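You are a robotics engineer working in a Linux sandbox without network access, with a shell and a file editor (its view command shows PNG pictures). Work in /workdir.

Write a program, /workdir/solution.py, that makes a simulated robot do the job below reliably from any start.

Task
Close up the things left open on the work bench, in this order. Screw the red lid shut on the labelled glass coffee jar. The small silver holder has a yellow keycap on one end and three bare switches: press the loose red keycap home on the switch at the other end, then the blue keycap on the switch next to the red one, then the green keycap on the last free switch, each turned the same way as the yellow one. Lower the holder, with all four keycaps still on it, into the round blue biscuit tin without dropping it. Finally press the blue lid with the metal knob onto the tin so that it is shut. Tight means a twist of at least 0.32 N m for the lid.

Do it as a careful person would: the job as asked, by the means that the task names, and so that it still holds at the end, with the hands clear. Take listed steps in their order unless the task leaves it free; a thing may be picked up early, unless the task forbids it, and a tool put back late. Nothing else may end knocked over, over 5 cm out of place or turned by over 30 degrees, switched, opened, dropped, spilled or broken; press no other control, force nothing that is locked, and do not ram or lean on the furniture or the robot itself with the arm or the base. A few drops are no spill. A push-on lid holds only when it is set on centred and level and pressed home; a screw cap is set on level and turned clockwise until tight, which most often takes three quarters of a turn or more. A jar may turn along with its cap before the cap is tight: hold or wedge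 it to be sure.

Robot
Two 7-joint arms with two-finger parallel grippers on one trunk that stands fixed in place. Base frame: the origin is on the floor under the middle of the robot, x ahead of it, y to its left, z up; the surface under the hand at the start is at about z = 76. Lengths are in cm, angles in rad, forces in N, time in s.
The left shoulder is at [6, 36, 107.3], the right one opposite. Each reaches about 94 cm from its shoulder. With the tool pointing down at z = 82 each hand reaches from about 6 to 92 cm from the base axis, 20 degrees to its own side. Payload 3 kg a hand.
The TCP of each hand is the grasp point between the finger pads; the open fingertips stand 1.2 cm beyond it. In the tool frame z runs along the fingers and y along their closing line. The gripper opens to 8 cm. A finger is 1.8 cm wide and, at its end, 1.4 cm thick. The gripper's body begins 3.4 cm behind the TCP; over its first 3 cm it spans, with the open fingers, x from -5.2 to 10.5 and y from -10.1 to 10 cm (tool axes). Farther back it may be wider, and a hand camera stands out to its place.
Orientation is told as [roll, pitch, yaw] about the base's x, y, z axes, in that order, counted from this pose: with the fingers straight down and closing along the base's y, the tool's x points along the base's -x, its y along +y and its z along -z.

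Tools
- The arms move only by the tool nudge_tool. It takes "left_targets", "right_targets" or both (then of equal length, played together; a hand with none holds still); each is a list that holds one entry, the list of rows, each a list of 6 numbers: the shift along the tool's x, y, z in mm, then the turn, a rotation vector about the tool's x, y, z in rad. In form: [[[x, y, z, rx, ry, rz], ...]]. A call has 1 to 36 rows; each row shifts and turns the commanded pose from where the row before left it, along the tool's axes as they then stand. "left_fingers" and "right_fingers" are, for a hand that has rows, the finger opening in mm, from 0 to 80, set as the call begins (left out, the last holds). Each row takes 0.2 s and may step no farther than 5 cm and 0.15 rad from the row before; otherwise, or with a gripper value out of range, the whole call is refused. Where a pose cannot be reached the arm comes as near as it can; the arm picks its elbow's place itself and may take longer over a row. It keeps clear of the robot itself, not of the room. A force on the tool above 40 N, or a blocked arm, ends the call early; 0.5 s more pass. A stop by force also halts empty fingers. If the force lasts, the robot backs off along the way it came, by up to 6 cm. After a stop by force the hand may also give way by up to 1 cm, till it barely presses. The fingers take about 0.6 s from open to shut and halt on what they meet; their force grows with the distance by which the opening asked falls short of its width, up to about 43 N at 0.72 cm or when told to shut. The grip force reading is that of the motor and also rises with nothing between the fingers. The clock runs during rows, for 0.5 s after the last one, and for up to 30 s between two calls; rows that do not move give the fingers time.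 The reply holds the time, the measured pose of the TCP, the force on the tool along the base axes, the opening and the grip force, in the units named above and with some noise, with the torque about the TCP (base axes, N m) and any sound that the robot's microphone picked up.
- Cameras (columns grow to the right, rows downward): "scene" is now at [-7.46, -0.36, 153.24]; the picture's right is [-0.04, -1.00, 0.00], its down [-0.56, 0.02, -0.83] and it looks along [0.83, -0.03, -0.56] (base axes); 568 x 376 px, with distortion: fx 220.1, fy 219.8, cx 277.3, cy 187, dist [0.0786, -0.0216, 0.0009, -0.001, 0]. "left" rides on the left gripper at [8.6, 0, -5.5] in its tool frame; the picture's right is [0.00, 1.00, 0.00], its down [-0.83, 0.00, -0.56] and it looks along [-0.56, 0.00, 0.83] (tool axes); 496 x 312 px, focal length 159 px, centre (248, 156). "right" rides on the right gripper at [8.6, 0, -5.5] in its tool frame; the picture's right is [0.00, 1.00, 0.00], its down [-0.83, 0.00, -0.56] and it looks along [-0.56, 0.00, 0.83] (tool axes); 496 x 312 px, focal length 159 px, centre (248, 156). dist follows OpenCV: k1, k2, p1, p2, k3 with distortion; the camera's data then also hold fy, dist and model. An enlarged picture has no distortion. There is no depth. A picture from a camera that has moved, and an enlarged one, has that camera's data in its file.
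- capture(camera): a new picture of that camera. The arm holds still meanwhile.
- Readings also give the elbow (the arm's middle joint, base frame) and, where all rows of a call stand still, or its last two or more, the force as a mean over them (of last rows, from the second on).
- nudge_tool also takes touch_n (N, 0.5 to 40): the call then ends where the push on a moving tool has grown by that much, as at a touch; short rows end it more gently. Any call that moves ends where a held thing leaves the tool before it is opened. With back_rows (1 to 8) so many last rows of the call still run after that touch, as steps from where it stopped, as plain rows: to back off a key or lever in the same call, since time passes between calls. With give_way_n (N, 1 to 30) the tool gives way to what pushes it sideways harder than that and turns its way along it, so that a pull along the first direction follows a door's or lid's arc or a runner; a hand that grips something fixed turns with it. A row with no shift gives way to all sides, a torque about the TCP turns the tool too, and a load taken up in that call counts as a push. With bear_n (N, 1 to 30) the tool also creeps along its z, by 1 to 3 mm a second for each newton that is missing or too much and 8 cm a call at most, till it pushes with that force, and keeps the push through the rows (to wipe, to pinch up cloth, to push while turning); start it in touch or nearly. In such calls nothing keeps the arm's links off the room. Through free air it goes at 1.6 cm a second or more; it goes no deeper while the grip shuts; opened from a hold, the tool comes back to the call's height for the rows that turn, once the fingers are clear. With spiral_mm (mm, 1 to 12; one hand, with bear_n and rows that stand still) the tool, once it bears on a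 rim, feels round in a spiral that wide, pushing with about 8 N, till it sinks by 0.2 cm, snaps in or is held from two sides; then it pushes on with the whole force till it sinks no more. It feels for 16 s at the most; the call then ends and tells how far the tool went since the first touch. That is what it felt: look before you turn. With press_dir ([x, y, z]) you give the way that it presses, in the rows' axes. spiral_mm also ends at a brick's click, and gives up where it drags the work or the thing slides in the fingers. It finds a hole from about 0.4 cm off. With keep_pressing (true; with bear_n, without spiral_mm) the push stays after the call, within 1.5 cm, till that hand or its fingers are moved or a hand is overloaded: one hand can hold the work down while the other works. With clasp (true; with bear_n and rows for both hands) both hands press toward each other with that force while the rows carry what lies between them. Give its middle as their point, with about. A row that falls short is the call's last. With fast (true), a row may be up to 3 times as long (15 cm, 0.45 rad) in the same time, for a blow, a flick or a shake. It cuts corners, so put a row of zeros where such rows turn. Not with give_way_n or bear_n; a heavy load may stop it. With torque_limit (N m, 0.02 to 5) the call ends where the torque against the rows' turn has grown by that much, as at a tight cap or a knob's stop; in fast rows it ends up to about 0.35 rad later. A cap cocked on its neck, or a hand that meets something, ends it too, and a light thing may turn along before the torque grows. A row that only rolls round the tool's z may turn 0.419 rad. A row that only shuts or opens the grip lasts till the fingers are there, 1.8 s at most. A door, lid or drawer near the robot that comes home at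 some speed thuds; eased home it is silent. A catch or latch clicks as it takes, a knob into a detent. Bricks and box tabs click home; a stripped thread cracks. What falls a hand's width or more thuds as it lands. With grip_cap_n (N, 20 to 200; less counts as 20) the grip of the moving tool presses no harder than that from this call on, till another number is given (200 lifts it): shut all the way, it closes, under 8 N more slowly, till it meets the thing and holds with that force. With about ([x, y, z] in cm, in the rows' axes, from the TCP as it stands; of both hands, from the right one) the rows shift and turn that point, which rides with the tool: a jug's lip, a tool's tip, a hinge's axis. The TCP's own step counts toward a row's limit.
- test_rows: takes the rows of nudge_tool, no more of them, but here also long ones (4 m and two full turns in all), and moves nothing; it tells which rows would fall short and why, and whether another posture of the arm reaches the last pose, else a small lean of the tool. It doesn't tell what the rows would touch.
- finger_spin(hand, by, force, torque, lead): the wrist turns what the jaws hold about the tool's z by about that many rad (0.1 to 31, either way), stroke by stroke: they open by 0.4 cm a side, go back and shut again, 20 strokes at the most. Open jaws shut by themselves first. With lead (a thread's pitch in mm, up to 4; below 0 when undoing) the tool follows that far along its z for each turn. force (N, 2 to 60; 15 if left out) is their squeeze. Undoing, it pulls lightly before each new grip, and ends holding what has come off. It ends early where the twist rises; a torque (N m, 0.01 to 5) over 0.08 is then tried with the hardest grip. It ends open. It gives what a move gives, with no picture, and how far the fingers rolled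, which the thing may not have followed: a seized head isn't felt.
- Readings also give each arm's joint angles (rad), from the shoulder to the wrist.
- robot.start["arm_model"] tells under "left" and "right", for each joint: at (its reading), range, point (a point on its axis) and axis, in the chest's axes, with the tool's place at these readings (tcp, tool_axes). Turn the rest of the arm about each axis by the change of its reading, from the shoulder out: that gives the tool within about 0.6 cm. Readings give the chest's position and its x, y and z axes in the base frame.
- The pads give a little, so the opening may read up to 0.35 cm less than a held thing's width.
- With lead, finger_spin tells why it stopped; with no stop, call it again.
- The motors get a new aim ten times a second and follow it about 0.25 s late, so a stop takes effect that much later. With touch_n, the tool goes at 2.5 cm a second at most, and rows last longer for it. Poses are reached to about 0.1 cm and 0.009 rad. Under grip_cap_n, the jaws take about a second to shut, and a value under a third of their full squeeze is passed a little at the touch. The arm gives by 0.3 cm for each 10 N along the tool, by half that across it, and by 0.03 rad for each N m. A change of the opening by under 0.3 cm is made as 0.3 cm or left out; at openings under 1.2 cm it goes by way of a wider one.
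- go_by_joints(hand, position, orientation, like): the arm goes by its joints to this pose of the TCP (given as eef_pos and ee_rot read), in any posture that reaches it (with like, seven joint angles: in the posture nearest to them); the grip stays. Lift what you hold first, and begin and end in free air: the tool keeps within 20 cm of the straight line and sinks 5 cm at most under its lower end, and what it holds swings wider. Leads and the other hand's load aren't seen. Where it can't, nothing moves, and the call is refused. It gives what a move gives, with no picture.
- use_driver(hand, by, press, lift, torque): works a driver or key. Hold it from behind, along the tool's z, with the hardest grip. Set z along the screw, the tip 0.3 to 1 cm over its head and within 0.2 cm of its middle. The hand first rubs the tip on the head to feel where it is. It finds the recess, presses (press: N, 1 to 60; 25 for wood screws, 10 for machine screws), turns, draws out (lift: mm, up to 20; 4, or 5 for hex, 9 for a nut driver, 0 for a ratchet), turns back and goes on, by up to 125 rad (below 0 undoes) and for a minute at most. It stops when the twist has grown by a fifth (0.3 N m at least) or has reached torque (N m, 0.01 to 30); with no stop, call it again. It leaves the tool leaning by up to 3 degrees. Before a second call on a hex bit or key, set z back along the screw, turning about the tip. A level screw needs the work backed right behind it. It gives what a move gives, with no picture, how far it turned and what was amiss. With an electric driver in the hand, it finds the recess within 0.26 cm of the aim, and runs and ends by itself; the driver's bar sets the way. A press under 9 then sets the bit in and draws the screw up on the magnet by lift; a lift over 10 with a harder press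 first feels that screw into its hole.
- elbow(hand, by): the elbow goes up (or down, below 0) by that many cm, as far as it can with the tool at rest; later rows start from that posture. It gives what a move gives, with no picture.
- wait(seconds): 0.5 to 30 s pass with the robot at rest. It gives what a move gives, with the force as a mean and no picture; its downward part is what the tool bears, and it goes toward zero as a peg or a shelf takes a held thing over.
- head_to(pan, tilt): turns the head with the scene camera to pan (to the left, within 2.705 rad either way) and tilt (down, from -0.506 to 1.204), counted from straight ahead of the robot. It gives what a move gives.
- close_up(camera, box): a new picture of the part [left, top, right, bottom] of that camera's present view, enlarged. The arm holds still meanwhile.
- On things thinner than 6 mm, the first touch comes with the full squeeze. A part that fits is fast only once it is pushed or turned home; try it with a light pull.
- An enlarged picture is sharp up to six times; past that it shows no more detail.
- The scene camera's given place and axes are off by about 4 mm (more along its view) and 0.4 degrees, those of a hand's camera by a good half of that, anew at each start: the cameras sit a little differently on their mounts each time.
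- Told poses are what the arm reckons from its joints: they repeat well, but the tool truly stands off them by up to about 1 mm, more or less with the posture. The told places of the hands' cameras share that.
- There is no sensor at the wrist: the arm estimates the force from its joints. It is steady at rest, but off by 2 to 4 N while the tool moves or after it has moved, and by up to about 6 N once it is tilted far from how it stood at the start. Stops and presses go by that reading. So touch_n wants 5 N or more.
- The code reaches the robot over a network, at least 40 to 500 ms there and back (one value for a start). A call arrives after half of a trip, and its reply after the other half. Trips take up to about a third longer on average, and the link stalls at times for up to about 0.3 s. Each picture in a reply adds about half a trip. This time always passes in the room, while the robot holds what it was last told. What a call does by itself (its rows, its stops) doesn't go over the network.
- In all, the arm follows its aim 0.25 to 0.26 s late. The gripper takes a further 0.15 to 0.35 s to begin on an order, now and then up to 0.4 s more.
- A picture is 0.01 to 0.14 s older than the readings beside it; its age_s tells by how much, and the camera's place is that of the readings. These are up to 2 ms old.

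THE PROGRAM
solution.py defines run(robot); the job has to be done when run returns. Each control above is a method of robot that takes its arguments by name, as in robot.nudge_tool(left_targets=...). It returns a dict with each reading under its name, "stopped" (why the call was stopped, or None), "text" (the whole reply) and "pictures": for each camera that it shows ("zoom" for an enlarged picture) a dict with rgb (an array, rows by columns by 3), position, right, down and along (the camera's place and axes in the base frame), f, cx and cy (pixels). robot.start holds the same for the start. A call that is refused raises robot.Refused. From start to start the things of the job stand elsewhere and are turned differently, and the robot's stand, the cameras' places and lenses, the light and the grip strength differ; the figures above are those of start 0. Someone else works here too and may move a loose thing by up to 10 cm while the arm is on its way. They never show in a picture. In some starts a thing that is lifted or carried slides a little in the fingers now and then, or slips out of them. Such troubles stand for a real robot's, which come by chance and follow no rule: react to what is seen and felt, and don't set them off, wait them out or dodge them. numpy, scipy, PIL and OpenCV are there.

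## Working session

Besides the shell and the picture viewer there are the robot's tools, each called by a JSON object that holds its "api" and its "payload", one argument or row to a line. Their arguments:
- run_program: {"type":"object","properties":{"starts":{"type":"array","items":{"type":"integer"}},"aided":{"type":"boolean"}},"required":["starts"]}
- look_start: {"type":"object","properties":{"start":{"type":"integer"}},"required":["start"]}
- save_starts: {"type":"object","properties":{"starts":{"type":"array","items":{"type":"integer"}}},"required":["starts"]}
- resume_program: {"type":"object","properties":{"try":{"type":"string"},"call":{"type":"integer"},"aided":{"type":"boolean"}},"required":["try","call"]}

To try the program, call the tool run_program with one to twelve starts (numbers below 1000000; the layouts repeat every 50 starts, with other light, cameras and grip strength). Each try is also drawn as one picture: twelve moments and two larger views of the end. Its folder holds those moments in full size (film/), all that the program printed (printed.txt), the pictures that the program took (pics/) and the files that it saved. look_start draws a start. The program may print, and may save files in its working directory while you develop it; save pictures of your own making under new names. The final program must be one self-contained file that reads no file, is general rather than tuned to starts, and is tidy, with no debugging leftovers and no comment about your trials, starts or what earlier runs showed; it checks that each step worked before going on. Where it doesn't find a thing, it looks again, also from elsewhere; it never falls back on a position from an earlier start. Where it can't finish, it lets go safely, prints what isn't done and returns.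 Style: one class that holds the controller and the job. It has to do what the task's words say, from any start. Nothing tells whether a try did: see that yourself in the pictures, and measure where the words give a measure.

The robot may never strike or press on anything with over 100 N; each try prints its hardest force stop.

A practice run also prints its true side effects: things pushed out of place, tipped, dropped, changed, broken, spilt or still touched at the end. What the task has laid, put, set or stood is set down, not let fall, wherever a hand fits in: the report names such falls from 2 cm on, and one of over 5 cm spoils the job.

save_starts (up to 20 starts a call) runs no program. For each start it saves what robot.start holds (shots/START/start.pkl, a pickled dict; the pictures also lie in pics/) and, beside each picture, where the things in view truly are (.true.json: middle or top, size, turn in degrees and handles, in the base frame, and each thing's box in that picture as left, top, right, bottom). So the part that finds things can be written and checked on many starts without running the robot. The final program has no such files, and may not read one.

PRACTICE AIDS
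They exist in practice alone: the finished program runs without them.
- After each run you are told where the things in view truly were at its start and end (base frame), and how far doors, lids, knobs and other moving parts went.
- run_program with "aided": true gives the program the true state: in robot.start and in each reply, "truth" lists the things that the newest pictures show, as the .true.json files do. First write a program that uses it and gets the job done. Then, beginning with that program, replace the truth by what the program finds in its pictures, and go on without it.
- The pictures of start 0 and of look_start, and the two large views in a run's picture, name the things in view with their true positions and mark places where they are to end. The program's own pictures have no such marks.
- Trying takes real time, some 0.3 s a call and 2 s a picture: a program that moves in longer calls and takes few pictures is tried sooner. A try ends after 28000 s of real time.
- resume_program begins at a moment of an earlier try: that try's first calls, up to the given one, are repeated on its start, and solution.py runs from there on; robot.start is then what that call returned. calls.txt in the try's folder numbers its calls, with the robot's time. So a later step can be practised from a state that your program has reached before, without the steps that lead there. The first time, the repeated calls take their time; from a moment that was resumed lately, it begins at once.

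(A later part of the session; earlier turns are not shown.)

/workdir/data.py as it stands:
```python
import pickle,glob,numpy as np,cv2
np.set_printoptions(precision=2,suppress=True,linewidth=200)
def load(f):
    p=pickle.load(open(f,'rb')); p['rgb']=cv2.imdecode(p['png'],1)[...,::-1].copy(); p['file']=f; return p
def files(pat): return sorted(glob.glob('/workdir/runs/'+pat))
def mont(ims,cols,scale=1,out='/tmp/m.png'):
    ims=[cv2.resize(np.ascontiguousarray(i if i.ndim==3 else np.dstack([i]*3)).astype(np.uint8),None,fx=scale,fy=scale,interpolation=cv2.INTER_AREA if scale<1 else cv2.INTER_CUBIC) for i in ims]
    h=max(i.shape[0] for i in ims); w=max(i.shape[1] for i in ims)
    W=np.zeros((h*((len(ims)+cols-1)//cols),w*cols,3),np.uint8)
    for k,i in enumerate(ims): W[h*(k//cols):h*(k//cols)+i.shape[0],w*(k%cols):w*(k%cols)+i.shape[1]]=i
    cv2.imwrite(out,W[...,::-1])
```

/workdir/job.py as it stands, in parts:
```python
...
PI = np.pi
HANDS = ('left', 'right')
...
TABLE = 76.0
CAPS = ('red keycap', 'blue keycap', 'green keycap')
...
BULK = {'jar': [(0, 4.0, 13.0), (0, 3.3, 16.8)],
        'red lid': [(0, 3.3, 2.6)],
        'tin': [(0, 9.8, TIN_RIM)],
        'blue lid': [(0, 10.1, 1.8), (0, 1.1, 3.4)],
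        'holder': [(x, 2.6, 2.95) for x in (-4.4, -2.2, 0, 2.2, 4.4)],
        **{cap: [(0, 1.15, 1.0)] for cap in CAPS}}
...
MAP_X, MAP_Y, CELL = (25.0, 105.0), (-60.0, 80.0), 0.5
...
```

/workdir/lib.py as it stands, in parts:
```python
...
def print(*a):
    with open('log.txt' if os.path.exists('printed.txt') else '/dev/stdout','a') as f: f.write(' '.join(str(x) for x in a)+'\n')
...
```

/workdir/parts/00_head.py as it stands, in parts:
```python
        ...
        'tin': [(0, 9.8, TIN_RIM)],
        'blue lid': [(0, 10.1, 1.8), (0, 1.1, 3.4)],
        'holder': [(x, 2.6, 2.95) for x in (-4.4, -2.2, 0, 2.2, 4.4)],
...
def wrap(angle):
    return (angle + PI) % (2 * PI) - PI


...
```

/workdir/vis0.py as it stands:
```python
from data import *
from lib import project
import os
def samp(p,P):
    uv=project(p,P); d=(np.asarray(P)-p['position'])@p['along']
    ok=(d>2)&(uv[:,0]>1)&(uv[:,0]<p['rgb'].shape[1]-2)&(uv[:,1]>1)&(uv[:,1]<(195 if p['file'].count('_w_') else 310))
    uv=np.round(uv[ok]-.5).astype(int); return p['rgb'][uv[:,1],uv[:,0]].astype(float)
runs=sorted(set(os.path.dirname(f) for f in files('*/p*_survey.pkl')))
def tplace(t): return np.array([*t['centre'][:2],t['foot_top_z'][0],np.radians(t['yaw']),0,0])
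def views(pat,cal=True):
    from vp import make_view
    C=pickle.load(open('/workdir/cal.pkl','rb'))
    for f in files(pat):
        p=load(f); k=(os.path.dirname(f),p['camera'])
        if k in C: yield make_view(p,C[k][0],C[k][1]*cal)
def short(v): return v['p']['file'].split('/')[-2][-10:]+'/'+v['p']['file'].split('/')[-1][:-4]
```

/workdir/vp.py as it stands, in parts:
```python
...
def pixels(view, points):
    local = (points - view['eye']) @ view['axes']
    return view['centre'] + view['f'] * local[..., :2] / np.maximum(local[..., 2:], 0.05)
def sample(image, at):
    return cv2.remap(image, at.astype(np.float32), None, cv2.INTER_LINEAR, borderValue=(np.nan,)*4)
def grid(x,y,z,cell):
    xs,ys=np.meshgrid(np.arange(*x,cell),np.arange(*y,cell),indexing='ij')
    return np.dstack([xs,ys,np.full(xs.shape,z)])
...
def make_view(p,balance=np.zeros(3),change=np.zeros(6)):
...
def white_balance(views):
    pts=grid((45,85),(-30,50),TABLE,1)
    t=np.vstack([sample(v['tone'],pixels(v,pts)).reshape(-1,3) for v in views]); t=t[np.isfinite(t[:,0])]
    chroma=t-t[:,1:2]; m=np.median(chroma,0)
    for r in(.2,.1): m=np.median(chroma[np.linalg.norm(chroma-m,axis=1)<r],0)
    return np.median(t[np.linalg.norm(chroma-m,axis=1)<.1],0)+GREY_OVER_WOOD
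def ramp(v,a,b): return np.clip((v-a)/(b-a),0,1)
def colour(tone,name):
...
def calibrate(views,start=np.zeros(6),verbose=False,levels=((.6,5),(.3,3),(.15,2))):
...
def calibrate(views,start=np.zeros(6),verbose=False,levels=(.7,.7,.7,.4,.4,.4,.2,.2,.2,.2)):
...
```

```bash
cd /workdir && cat > cal.py <<'E'
from vis0 import *
from vp import *
try: C=pickle.load(open('cal2.pkl','rb'))
except Exception: C={}
for r in runs:
  for h in HANDS:
    if (r,h) in C: continue
    ps=[load(f) for f in sorted(glob.glob(r+f'/p*_{h}_w_survey.pkl'))]
    lo=sorted(glob.glob(r+f'/p*_{h}_w_low.pkl')) or sorted(glob.glob(r+f'/p*_{h}_w_*keycap.pkl')+glob.glob(r+f'/p*_{h}_w_holder.pkl'))
    lo=[load(f) for f in lo[::max(1,len(lo)//5)][:6]]
    bal=white_balance([make_view(p) for p in ps]); vs=[make_view(p,bal) for p in ps+lo]
    C[r,h]=(bal,calibrate(vs)); print(r[-11:],h,len(lo),C[r,h][1])
pickle.dump(C,open('cal.pkl','wb')); pickle.dump(C,open('cal2.pkl','wb'))
E
python cal.py | tail -48 | head -34
cat >> vp.py <<'E'
FINE=.25
def disc(radius,inner=0):
    p=np.array(list(product(np.arange(-radius,radius+.01,FINE),repeat=2)))
    r=np.hypot(*p.T); return p[(r<=radius)&(r>=inner)]
def patch(x0,x1,y0,y1): return np.array(list(product(np.arange(x0,x1+.01,FINE),np.arange(y0,y1+.01,FINE))))
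def band(r): return disc(r+.3,r-.3)
LOOKS={'red lid':[('red',1.3,disc(3.0)),('-red',1.3,band(4.8)),('wood',0,band(5.5))],
 'shut jar':[('red',15.6,disc(3.0)),('-red',15.6,band(4.8))],
 'jar':[('other',2,disc(3)),('other',7,disc(3)),('dull',11,disc(3)),('wood',0,band(5.5))],
 'tin':[('grey',8.5,disc(9)),('-grey',8.5,band(10.8)),('other',0,disc(9.3,7)),('wood',0,band(11.5))],
 'blue lid':[('blue',1.2,disc(9.5,2.5)),('-blue',1.2,band(11.3)),('wood',0,band(12))],
 'holder':[('grey',1.3,np.vstack([patch(-5.5,5.5,1.1,1.6),patch(-5.5,5.5,-1.6,-1.1)])),('yellow',2.5,disc(.5)+[3.9,0]),
           ('wood',.8,np.vstack([patch(-6,6,3.2,3.5),patch(-6,6,-3.5,-3.2),patch(7.2,7.5,-2,2),patch(-7.5,-7.2,-2,2)]))],
 **{c:[(c.split()[0],.5,disc(.6)),('-'+c.split()[0],.5,band(1.7)),('wood',0,band(2.2))] for c in CAPS}}
def col2(tone,name):
    if name[0]=='-': return 1-colour(tone,name[1:])
    if name=='dull':
        r,g,b=np.moveaxis(tone,-1,0)
        return np.maximum(colour(tone,'other'),ramp(g,-.5,-1.))*ramp(np.hypot(r-g,b-g),.6,.4)
    return colour(tone,name)
def search(views,name,x=MAP_X,y=MAP_Y,dbg=None):
    maps=[]
    for colour_name,height,_ in LOOKS[name]:
        plane=grid(x,y,TABLE+height,FINE); total=weight=0
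        for view in views:
            key=('c',colour_name)
            if key not in view: view[key]=col2(view['tone'],colour_name).astype(np.float32)
            s=sample(view[key],pixels(view,plane)); rays=plane-view['eye']
            w=np.isfinite(s)*np.clip((rays[...,2]**2/(rays**2).sum(2)-.15)*3,0,1)
            total=total+w*np.nan_to_num(s); weight=weight+w
        maps.append((total.astype(np.float32),weight.astype(np.float32)))
    best=(-1,None); top=0
    for yaw in np.arange(36)*PI/18 if name=='holder' else [0]:
        score=1
        for (total,weight),(_,_,points) in zip(maps,LOOKS[name]):
            c,s=np.cos(yaw),np.sin(yaw)
            cells=np.round(points@[[c,s],[-s,c]]/FINE).astype(int); half=abs(cells).max()
            kernel=np.zeros((2*half+1,)*2,np.float32); np.add.at(kernel,tuple((cells+half).T),1/len(cells))
            score=score*cv2.filter2D(total,-1,kernel,borderType=0)/np.maximum(cv2.filter2D(weight,-1,kernel,borderType=0),.4)
        i=np.unravel_index(score.argmax(),score.shape); top=np.maximum(top,score)
        if score[i]>best[0]: best=(score[i],np.r_[plane[i][:2],TABLE,yaw])
    far=np.hypot(*np.moveaxis(plane[...,:2]-best[1][:2],-1,0))>8; j=np.unravel_index((top*far).argmax(),top.shape)
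    return best[0],best[1],(top[j],plane[j][:2])
E
cat > ev2.py <<'E'
from vis0 import *
from vp import *
seen=set(); out={}
for r in runs:
    s=r.split('start')[1]
    if s in seen: continue
    seen.add(s)
    vs=list(views(r.split('/')[-1]+'/p*_w_survey.pkl')); T={}
    for v in vs: T.update(v['p']['truth'])
    t0=time.time()
    for n in BULK:
        sc,pl,(s2,p2)=search(vs,n); q=tplace(T[n])
        out.setdefault(n,[]).append((sc,np.linalg.norm((pl-q[:4])[:2]),abs(wrap(pl[3]-q[3])) if n=='holder' else 0,s2,*(p2-T['tin']['centre'][:2]+[70,-17])))
print(time.time()-t0)
for n,o in out.items():
    o=np.array(o); print(n,'\n score',o[:,0].round(2),'\n err  ',o[:,1].round(1),o[:,2].max(),'\n 2nd  ',o[:,3].round(2),o[o[:,3].argmax(),4:])
E
python ev2.py 2>&1 | grep -v Warn
```

```text
/024_start0 left 5 [-0.248 -0.066  0.388 -0.072  0.037 -0.002]
/024_start0 right 1 [-0.099  0.132 -0.094  0.116  0.165 -0.038]
/025_start1 left 5 [-0.147 -0.136 -0.752  0.041 -0.015 -0.118]
/025_start1 right 0 [-0.011  0.013 -0.151 -0.033 -0.068  0.005]
/025_start2 left 6 [ 0.096  0.161 -0.057  0.01  -0.069  0.085]
/025_start2 right 0 [ 0.121 -0.174 -0.117  0.022 -0.037  0.029]
/025_start3 left 6 [-0.178 -0.103 -0.141 -0.063 -0.054 -0.031]
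/025_start3 right 2 [ 0.155 -0.221  0.245  0.011  0.087 -0.054]
/025_start4 left 6 [-0.161  0.104 -0.438 -0.017  0.028  0.013]
/025_start4 right 1 [-0.009  0.053 -0.329  0.007  0.008 -0.   ]
/028_start1 left 6 [-0.181 -0.211 -0.867 -0.02   0.008 -0.11 ]
/028_start1 right 1 [-0.042  0.353 -0.153  0.142 -0.049 -0.012]
/028_start2 left 6 [ 0.088  0.12  -0.074 -0.023 -0.078  0.103]
/028_start2 right 0 [ 0.086 -0.126 -0.     0.075 -0.031  0.043]
/028_start5 left 6 [ 0.012 -0.3    0.101  0.024  0.067 -0.043]
/028_start5 right 5 [ 0.037 -0.079 -0.171 -0.057 -0.065  0.004]
/028_start6 left 6 [ 0.005 -0.026  0.01  -0.025 -0.003 -0.007]
/028_start6 right 6 [ 0.204 -0.209 -0.13  -0.031 -0.005  0.05 ]
/028_start7 left 6 [-0.074  0.094 -0.377 -0.027 -0.004  0.005]
/028_start7 right 3 [ 0.098  0.107 -0.333  0.051  0.042 -0.073]
/028_start9 left 6 [ 0.184 -0.109  0.321  0.024  0.026  0.059]
/028_start9 right 0 [ 0.033  0.18   0.161 -0.008 -0.007 -0.003]
030_start10 left 6 [-0.154 -0.101 -0.021  0.056 -0.032  0.055]
030_start10 right 0 [-0.057  0.082 -0.012  0.086 -0.026  0.096]
030_start11 left 6 [-0.192  0.027  0.258  0.012  0.016  0.047]
030_start11 right 2 [-0.012  0.219 -0.371 -0.027  0.013 -0.123]
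/030_start2 left 6 [ 0.083  0.147 -0.062 -0.006 -0.063  0.076]
/030_start2 right 1 [ 0.083 -0.155 -0.058  0.041 -0.034  0.034]
/030_start5 left 6 [ 0.017 -0.301  0.129  0.031  0.065 -0.043]
/030_start5 right 4 [-0.027  0.015  0.096  0.045 -0.035  0.043]
/030_start6 left 2 [ 0.004  0.002  0.069  0.004  0.006 -0.026]
/030_start6 right 6 [ 0.244 -0.224 -0.153 -0.04  -0.017  0.032]
/030_start9 left 5 [ 0.137 -0.212  0.116 -0.071  0.022  0.093]
/030_start9 right 5 [ 0.029  0.175 -0.012 -0.045 -0.004 -0.014]
4.994673728942871
jar 
 score [0.62 0.64 0.65 0.66 0.63 0.7  0.61 0.67 0.61 0.64 0.66 0.56 0.59 0.58 0.54 0.62] 
 err   [75.8 94.3 91.  91.8 91.1 70.9 80.2 83.6 89.4 93.7 64.5 47.6 80.3 63.7 33.8 88.5] 0.0 
 2nd   [0.57 0.57 0.57 0.57 0.57 0.56 0.57 0.56 0.57 0.53 0.57 0.55 0.57 0.56 0.53 0.59] [47.5 85.5]
red lid 
 score [0.74 0.91 0.9  0.86 0.91 0.89 0.73 0.88 0.87 0.9  0.88 0.88 0.87 0.87 0.89 0.9 ] 
 err   [0.2 0.4 0.2 0.2 0.2 0.2 0.  0.2 0.  0.2 0.2 0.2 0.2 0.2 0.2 0.2] 0.0 
 2nd   [0.49 0.55 0.54 0.61 0.53 0.54 0.73 0.63 0.71 0.56 0.61 0.65 0.53 0.51 0.71 0.66] [ 54.75 -47.75]
tin 
 score [0.51 0.51 0.51 0.53 0.51 0.46 0.55 0.54 0.56 0.56 0.55 0.47 0.5  0.5  0.48 0.64] 
 err   [0.4 0.4 0.2 0.2 0.  0.4 0.2 0.2 0.2 0.5 0.  0.2 0.  0.2 0.2 0.2] 0.0 
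 2nd   [0.19 0.19 0.19 0.2  0.19 0.25 0.18 0.2  0.18 0.16 0.2  0.22 0.19 0.2  0.2  0.17] [ 37.5 -52. ]
blue lid 
 score [0.82 0.82 0.82 0.84 0.82 0.78 0.87 0.85 0.88 0.82 0.84 0.85 0.82 0.8  0.86 0.85] 
 err   [0.4 0.4 0.2 0.  0.4 0.  0.2 0.2 0.2 0.4 0.  0.2 0.2 0.2 0.4 0.2] 0.0 
 2nd   [0.29 0.28 0.29 0.28 0.29 0.27 0.28 0.28 0.28 0.33 0.27 0.27 0.31 0.31 0.27 0.38] [ 70.5  -16.75]
holder 
 score [0.83 0.57 0.57 0.7  0.65 0.49 0.74 0.57 0.72 0.83 0.82 0.69 0.59 0.7  0.77 0.73] 
 err   [0.4 0.4 0.3 0.2 0.4 0.2 0.4 0.4 0.5 0.4 0.4 0.4 0.4 0.5 0.4 0.2] 0.12217304763960257 
 2nd   [0.2  0.22 0.2  0.22 0.23 0.22 0.24 0.23 0.23 0.22 0.25 0.22 0.19 0.2  0.23 0.18] [77.5 26.5]
red keycap 
 score [0.93 0.94 0.92 0.93 0.94 0.77 0.94 0.88 0.93 0.95 0.95 0.9  0.94 0.93 0.91 0.95] 
 err   [0.  0.4 0.2 0.  0.2 0.2 0.  0.2 0.2 0.2 0.  0.  0.  0.  0.2 0.4] 0.0 
 2nd   [0.37 0.41 0.39 0.33 0.39 0.36 0.37 0.35 0.36 0.45 0.36 0.33 0.39 0.42 0.32 0.46] [ 51.5  -46.25]
blue keycap 
 score [0.93 0.95 0.94 0.92 0.94 0.65 0.94 0.93 0.94 0.93 0.93 0.91 0.94 0.91 0.93 0.92] 
 err   [0.  0.4 0.2 0.  0.2 0.2 0.  0.2 0.2 0.  0.2 0.  0.  0.  0.  0.2] 0.0 
 2nd   [0.39 0.38 0.41 0.38 0.41 0.38 0.38 0.36 0.38 0.39 0.41 0.4  0.38 0.41 0.4  0.37] [88.5 -2.5]
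green keycap 
 score [0.89 0.87 0.87 0.89 0.85 0.82 0.85 0.88 0.84 0.92 0.87 0.83 0.84 0.86 0.87 0.89] 
 err   [0.2 0.4 0.4 0.2 0.4 0.2 0.4 0.4 0.4 0.2 0.2 0.2 0.2 0.4 0.4 0.5] 0.0 
 2nd   [0.34 0.35 0.38 0.36 0.35 0.36 0.34 0.36 0.36 0.31 0.3  0.26 0.33 0.31 0.27 0.32] [88.  39.5]
```

```bash
cd /workdir && python - <<'E' 2>&1 | grep -v Warn
from vis0 import *
from vp import *
ims=[]
for r in ['031_start14','030_start11']:
    vs=list(views(r+'/p*_w_survey.pkl'))
    for cn,z in(('other',0),('other',2),('dull',7),('dull',11)):
        plane=grid(MAP_X,MAP_Y,TABLE+z,.25); total=weight=0; mn=np.ones(plane.shape[:2])
        for view in vs:
            s=sample(col2(view['tone'],cn).astype(np.float32),pixels(view,plane)); rays=plane-view['eye']
            w=np.isfinite(s)*np.clip((rays[...,2]**2/(rays**2).sum(2)-.15)*3,0,1)
            total=total+w*np.nan_to_num(s); weight=weight+w; mn=np.where(w>0,np.fmin(mn,s),mn)
        ims.append(255*(mn if z==0 else total/np.maximum(weight,.4))[::-1,::-1])
mont([ims[i] for i in(0,1,2,4,5,6)],3,1.1)
E
```

```text
(no output)
```

View /tmp/m.png

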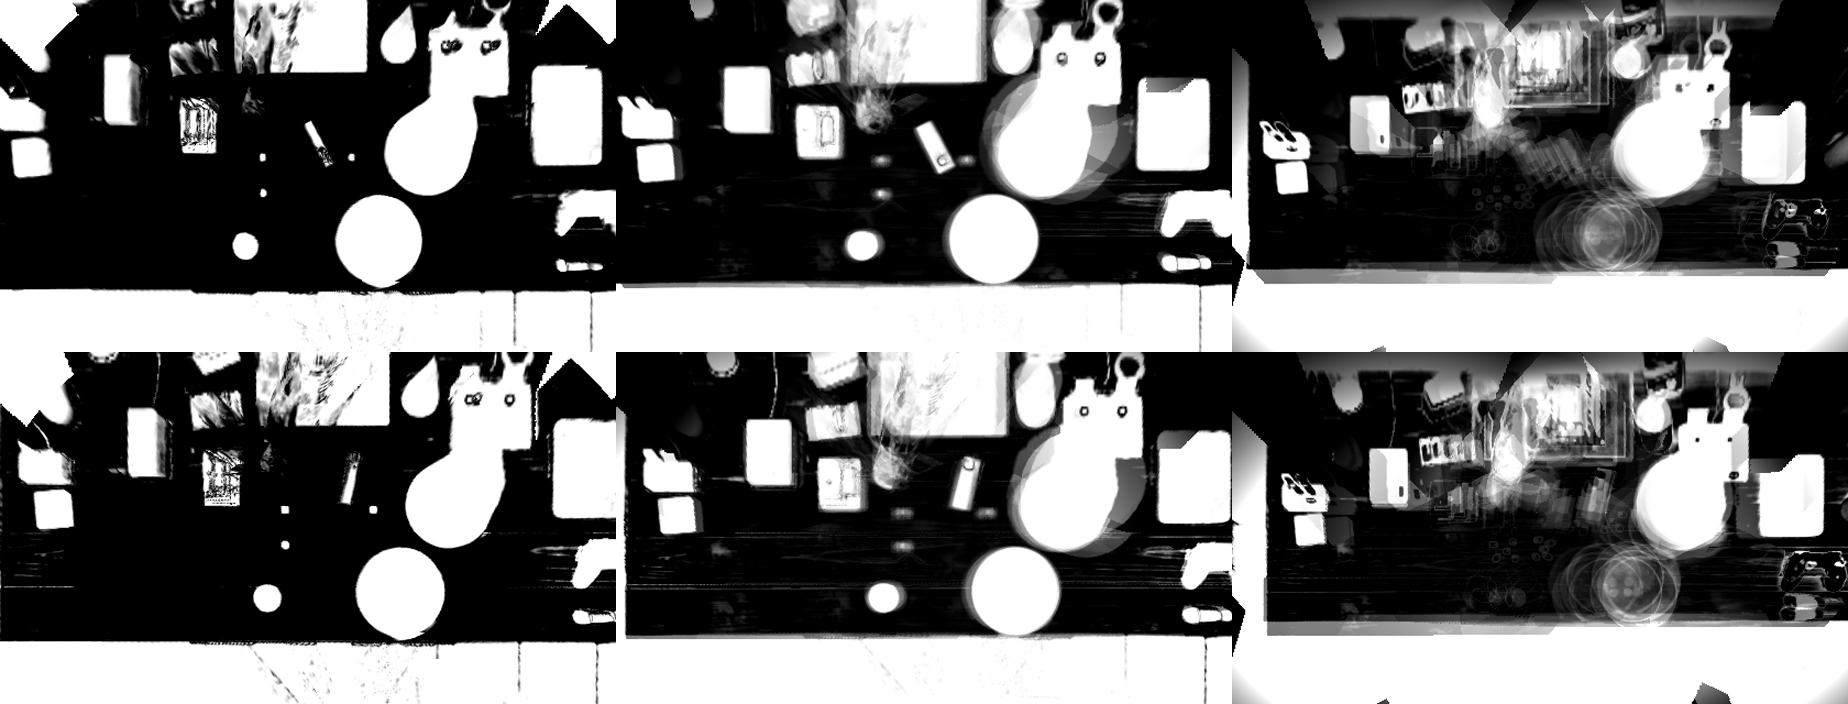

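```bash
cd /workdir && python - <<'E' 2>&1 | grep -v Warn
from vis0 import *
from vp import *
ims=[]
for r in ['031_start14','030_start11','031_start1','031_start13','031_start12','031_start17']:
    vs=list(views(r+'/p*_w_survey.pkl')); T={}
    for v in vs: T.update(v['p']['truth'])
    c=np.array(T['jar']['centre']); k=0
    for v in vs:
        u=pixels(v,c); d=(c-v['eye'])@v['axes'][:,2]
        if d>0 and 20<u[0]<476 and 10<u[1]<230 and k<7:
            s=14*v['f']/d; M=np.array([[s/125,0,u[0]-s],[0,s/125,u[1]-s]])
            ims.append(cv2.warpAffine(v['p']['rgb'],M,(250,250),flags=cv2.WARP_INVERSE_MAP|cv2.INTER_CUBIC)); k+=1
    ims+=[np.zeros((250,250,3))]*(7-k)
mont(ims,7,1)
E
```

```text
(no output)
```

View /tmp/m.png

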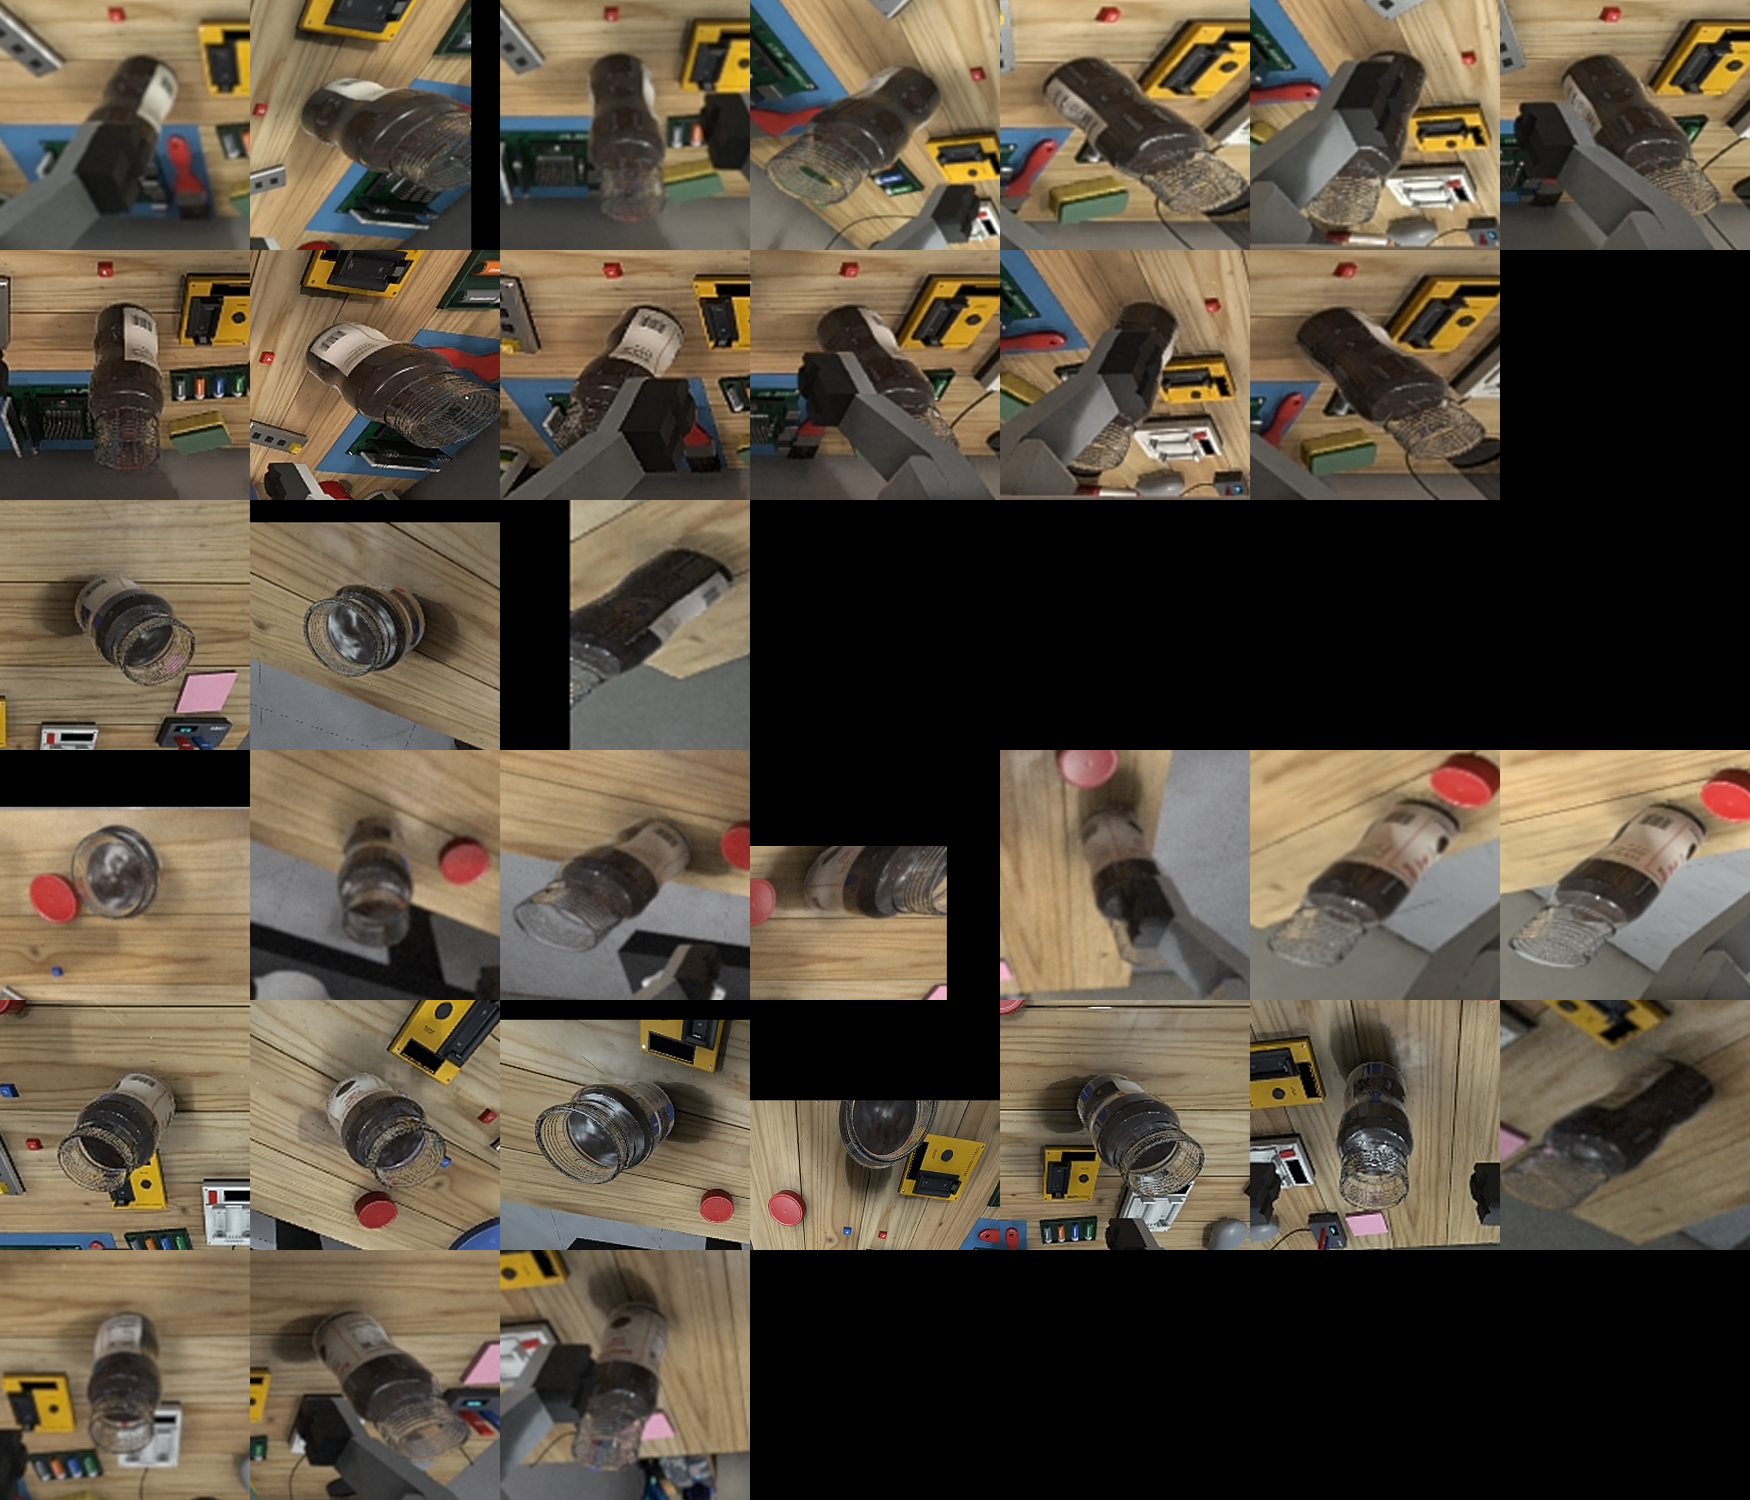

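```bash
cd /workdir && cat >> vp.py <<'E'
LOOKS={'red lid':[('red',1.3,disc(3.0),1),('-red',1.3,band(4.6),4),('wood',0,band(4.8),1)],
 'shut jar':[('red',15.6,disc(3.0),1),('-red',15.6,band(4.6),4)],
 'jar':[('dull',10.6,disc(3.2),4),('-dull',10.6,band(5.2),3),('wood',0,band(5.3),2),('dull',3,disc(3),.3)],
 'tin':[('grey',8.5,disc(9),2),('-grey',8.5,band(10.8),2),('other',0,disc(9.3,7),1),('wood',0,band(11.5),.5)],
 'blue lid':[('blue',1.2,disc(9.5,2.5),2),('-blue',1.2,band(11.3),2)],
 'holder':[('grey',1.3,np.vstack([patch(-5.5,5.5,1.1,1.6),patch(-5.5,5.5,-1.6,-1.1)]),1),('yellow',2.5,disc(.5)+[3.9,0],1),
           ('wood',.8,np.vstack([patch(-6,6,3.2,3.5),patch(-6,6,-3.5,-3.2),patch(7.2,7.5,-2,2),patch(-7.5,-7.2,-2,2)]),2)],
 **{c:[(c.split()[0],.5,disc(.6),1),('-'+c.split()[0],.5,band(1.7),4),('wood',0,band(2.2),1)] for c in CAPS}}
def search(views,name,x=MAP_X,y=MAP_Y,dbg=None):
    maps=[]
    for colour_name,height,_,_ in LOOKS[name]:
        plane=grid(x,y,TABLE+height,FINE); total=weight=most=0
        for view in views:
            key=('c',colour_name)
            if key not in view: view[key]=col2(view['tone'],colour_name).astype(np.float32)
            s=sample(view[key],pixels(view,plane)); rays=plane-view['eye']
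            w=np.isfinite(s)*np.clip((rays[...,2]**2/(rays**2).sum(2)-.12)*4,0,1)
            total=total+w*np.nan_to_num(s); weight=weight+w; most=np.fmax(most,np.where(w>0,s,0))
        if colour_name[0] in '-w': total=(most*weight+total)/2
        maps.append((total.astype(np.float32),weight.astype(np.float32)))
    best=(-1,None); top=0
    for yaw in np.arange(36)*PI/18 if name=='holder' else [0]:
        score=1; gs=[]
        for (total,weight),(_,_,points,power) in zip(maps,LOOKS[name]):
            c,s=np.cos(yaw),np.sin(yaw)
            cells=np.round(points@[[c,s],[-s,c]]/FINE).astype(int); half=abs(cells).max()
            kernel=np.zeros((2*half+1,)*2,np.float32); np.add.at(kernel,tuple((cells+half).T),1/len(cells))
            g=np.maximum(0,cv2.filter2D(total,-1,kernel,borderType=0)/np.maximum(cv2.filter2D(weight,-1,kernel,borderType=0),.3)); gs.append(g)
            score=score*g**power
        i=np.unravel_index(score.argmax(),score.shape); top=np.maximum(top,score)
        if score[i]>best[0]: best=(score[i],np.r_[plane[i][:2],TABLE,yaw])
    far=np.hypot(*np.moveaxis(plane[...,:2]-best[1][:2],-1,0))>8; j=np.unravel_index((top*far).argmax(),top.shape)
    if dbg is not None: dbg.append(([g[i] for g in gs],[g[j] for g in gs]))
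    return best[0],best[1],(top[j],plane[j][:2])
E
python ev2.py 2>&1 | grep -v Warn
```

```text
Traceback (most recent call last):
  File "/workdir/ev2.py", line 12, in <module>
    sc,pl,(s2,p2)=search(vs,n); q=tplace(T[n])
                  ~~~~~~^^^^^^
  File "/workdir/vp.py", line 207, in search
    if key not in view: view[key]=col2(view['tone'],colour_name).astype(np.float32)
                                  ~~~~^^^^^^^^^^^^^^^^^^^^^^^^^^
  File "/workdir/vp.py", line 165, in col2
    if name[0]=='-': return 1-colour(tone,name[1:])
                            ~^~~~~~~~~~~~~~~~~~~~~~
TypeError: unsupported operand type(s) for -: 'int' and 'NoneType'
```

```bash
cd /workdir && sed -i "s/if name\[0\]=='-': return 1-colour(tone,name\[1:\])/if name[0]=='-': return 1-col2(tone,name[1:])/" vp.py && python ev2.py 2>&1 | grep -v Warn
```

```text
5.3305463790893555
jar 
 score [0.37 0.38 0.32 0.41 0.36 0.33 0.31 0.33 0.38 0.39 0.26 0.34 0.29 0.28 0.42 0.35] 
 err   [ 0.6  1.1  0.6  0.5  0.4  0.4 42.   0.4  0.6  0.6  0.6  0.5  0.5  0.5  0.8  1. ] 0.0 
 2nd   [0.2  0.3  0.29 0.26 0.26 0.15 0.28 0.23 0.26 0.27 0.2  0.14 0.22 0.21 0.25 0.3 ] [62.   62.75]
red lid 
 score [0.7  0.81 0.81 0.79 0.82 0.83 0.69 0.81 0.83 0.8  0.82 0.83 0.79 0.79 0.81 0.86] 
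 err   [0.  0.2 0.  0.2 0.4 0.  0.2 0.2 0.  0.  0.4 0.4 0.2 0.2 0.  0. ] 0.0 
 2nd   [0.33 0.34 0.34 0.38 0.34 0.36 0.45 0.4  0.45 0.34 0.38 0.4  0.34 0.34 0.4  0.36] [ 54.75 -47.5 ]
tin 
 score [0.72 0.71 0.72 0.73 0.71 0.69 0.68 0.73 0.69 0.74 0.73 0.63 0.7  0.7  0.64 0.7 ] 
 err   [0.4 0.4 0.2 0.4 0.  0.5 0.4 0.5 0.4 0.6 0.5 0.4 0.  0.4 0.4 0. ] 0.0 
 2nd   [0.19 0.18 0.18 0.22 0.17 0.17 0.22 0.22 0.2  0.15 0.22 0.24 0.18 0.2  0.26 0.19] [ 72.   -40.75]
blue lid 
 score [0.92 0.92 0.92 0.96 0.93 0.94 0.95 0.94 0.96 0.92 0.95 0.97 0.9  0.91 0.97 0.94] 
 err   [0.5 0.6 0.6 0.4 0.4 0.5 0.2 0.4 0.2 0.2 0.2 0.4 0.4 0.6 0.2 0.4] 0.0 
 2nd   [0.18 0.18 0.18 0.22 0.18 0.17 0.24 0.21 0.24 0.24 0.21 0.19 0.18 0.18 0.2  0.33] [ 69.5 -16.5]
holder 
 score [0.83 0.58 0.57 0.71 0.65 0.49 0.74 0.57 0.72 0.81 0.82 0.69 0.59 0.69 0.77 0.73] 
 err   [0.4 0.4 0.3 0.2 0.4 0.2 0.4 0.4 0.5 0.4 0.4 0.6 0.4 0.5 0.4 0.2] 0.12217304763960257 
 2nd   [0.16 0.18 0.15 0.17 0.18 0.17 0.19 0.19 0.19 0.17 0.21 0.2  0.16 0.18 0.19 0.15] [77.5 26.5]
red keycap 
 score [0.93 0.94 0.92 0.94 0.95 0.8  0.95 0.92 0.94 0.93 0.95 0.92 0.94 0.93 0.93 0.95] 
 err   [0.2 0.4 0.2 0.  0.2 0.  0.  0.2 0.2 0.2 0.  0.  0.  0.  0.  0.2] 0.0 
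 2nd   [0.23 0.24 0.23 0.27 0.23 0.24 0.27 0.22 0.27 0.26 0.25 0.25 0.27 0.28 0.42 0.24] [108.75  71.75]
blue keycap 
 score [0.95 0.96 0.96 0.94 0.96 0.72 0.96 0.95 0.96 0.94 0.95 0.92 0.96 0.93 0.94 0.94] 
 err   [0.2 0.4 0.2 0.  0.2 0.2 0.  0.2 0.2 0.2 0.  0.  0.  0.  0.  0.2] 0.0 
 2nd   [0.16 0.2  0.22 0.31 0.21 0.21 0.2  0.29 0.2  0.25 0.34 0.21 0.25 0.29 0.27 0.21] [89.25 25.25]
green keycap 
 score [0.9  0.88 0.89 0.9  0.88 0.85 0.86 0.88 0.84 0.93 0.87 0.84 0.86 0.88 0.88 0.9 ] 
 err   [0.2 0.4 0.4 0.2 0.4 0.2 0.4 0.2 0.4 0.2 0.2 0.2 0.2 0.4 0.  0.2] 0.0 
 2nd   [0.21 0.23 0.22 0.21 0.19 0.24 0.22 0.22 0.19 0.21 0.27 0.23 0.21 0.29 0.21 0.22] [88.5 40. ]
```

```bash
cd /workdir && cat >> vp.py <<'E'
_c2=col2
def col2(tone,name):
    if name[0]=='-': return 1-col2(tone,name[1:])
    r,g,b=np.moveaxis(tone,-1,0)
    if name=='coffee': return np.maximum(ramp(g,-.4,-.9),.6*colour(tone,'grey'))*ramp(np.hypot(r-g,b-g),.5,.35)
    return _c2(tone,name)
E
cat > ev3.py <<'E'
from vis0 import *
from vp import *
import vp
D=[]; seen=set()
for r in runs:
    s=r.split('start')[1]
    if s in seen: continue
    seen.add(s)
    vs=list(views(r.split('/')[-1]+'/p*_w_survey.pkl')); T={}
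    for v in vs: T.update(v['p']['truth'])
    D.append((vs,T))
def test(n,look):
    LOOKS[n]=look; o=[]; G=[]
    for vs,T in D:
        sc,pl,(s2,p2)=search(vs,n,dbg=G); q=tplace(T[n])
        o.append((sc,np.linalg.norm((pl-q[:4])[:2]),0,s2,*(p2-T['tin']['centre'][:2]+[70,-17])))
    o=np.array(o); G=np.array(G); k=(o[:,3]/o[:,0]).argmax(); print(n,'\n score',o[:,0].round(2),'\n err  ',o[:,1].round(1),'\n 2nd  ',o[:,3].round(2),o[k,4:],'true',G[:,0].mean(0),'worst',G[k,0],G[k,1])
test('jar',[('coffee',10.6,disc(3.2),2),('-coffee',10.6,band(5.2),3),('wood',0,band(5.3),2)])
test('jar',[('coffee',10.6,disc(3.4),2),('-coffee',10.6,band(4.8),2),('wood',0,band(5.0),2),('dull',1,disc(3.4),.5)])
test('jar',[('coffee',9.2,disc(3.4),1),('coffee',12,disc(3.2),1),('-coffee',10.6,band(4.8),2),('wood',0,band(5.0),3)])
E
python ev3.py 2>&1 | grep -v Warn
```

```text
jar 
 score [0.34 0.31 0.34 0.43 0.32 0.35 0.34 0.32 0.43 0.29 0.35 0.34 0.31 0.37 0.42 0.44] 
 err   [ 0.4  0.8  1.   0.7 19.8  0.3  0.7  0.6  0.6  0.8  0.5  0.5  0.8  0.6  1.   1.1] 
 2nd   [0.3  0.23 0.24 0.2  0.31 0.27 0.27 0.21 0.27 0.28 0.2  0.3  0.29 0.29 0.31 0.3 ] [53.5 48. ] true [0.814 0.87  0.907] worst [0.67  0.896 0.991] [0.783 0.884 0.857]
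jar 
 score [0.34 0.32 0.29 0.4  0.28 0.35 0.3  0.31 0.33 0.27 0.38 0.34 0.25 0.39 0.34 0.35] 
 err   [0.4 0.6 0.4 0.3 0.6 0.3 0.5 0.4 0.3 0.4 0.4 0.3 0.4 0.2 0.8 0.7] 
 2nd   [0.11 0.12 0.12 0.12 0.12 0.15 0.12 0.13 0.12 0.1  0.13 0.13 0.13 0.13 0.11 0.18] [67.   66.75] true [0.818 0.839 0.89  0.781] worst [0.899 0.797 0.915 0.659] [0.732 0.913 0.776 0.457]
jar 
 score [0.31 0.3  0.31 0.38 0.27 0.32 0.32 0.29 0.36 0.28 0.34 0.31 0.27 0.36 0.35 0.37] 
 err   [ 0.4  0.6  0.2  0.6  0.6  0.3  0.5  0.7  0.6 88.8  0.4  0.3  0.4  0.2  0.8  0.7] 
 2nd   [0.19 0.17 0.19 0.19 0.19 0.18 0.19 0.19 0.18 0.26 0.23 0.19 0.17 0.19 0.21 0.21] [51.  50.5] true [0.853 0.768 0.826 0.898] worst [0.791 0.844 0.683 0.963] [0.789 0.699 0.89  0.844]
```

```bash
cd /workdir && python - <<'E' 2>&1 | grep -v Warn
from vis0 import *
from vp import *
ims=[]; seen=set()
for v in views('*/p*_z_jar.pkl'):
    s=v['p']['file'].split('start')[1].split('/')[0]
    if v['p']['lid_on'] or s in seen: continue
    seen.add(s); c=np.array(v['p']['truth']['jar']['centre'])
    pl=grid((c[0]-4.2,c[0]+4.2),(c[1]-4.2,c[1]+4.2),92.3,.02)
    im=cv2.remap(v['p']['rgb'],pixels(v,pl).astype(np.float32),None,cv2.INTER_CUBIC)
    for a in range(0,360,30): cv2.circle(im,(int(210+152.5*np.cos(np.radians(a))),int(210+152.5*np.sin(np.radians(a)))),1,(0,255,0),-1)
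    ims.append(im); print(s,v['eye']-c,v['f'])
mont(ims,4,1.05)
E
```

```text
0 [ 0.149 -1.309 18.872] 312.5
1 [ 1.076 -1.778 19.647] 306.7
2 [ 0.142 -1.456 19.477] 314.5
3 [ 0.574 -1.603 19.249] 308.6
4 [ 0.797 -1.367 19.562] 308.6
5 [ 0.057 -1.781 19.027] 309.8
6 [ 0.065 -1.686 19.208] 312.2
7 [ 0.547 -1.742 19.594] 310.6
9 [ 0.171 -1.411 18.872] 308.6
10 [ 1.266 -1.079 19.201] 306.7
11 [ 0.174 -1.324 19.032] 313.5
```

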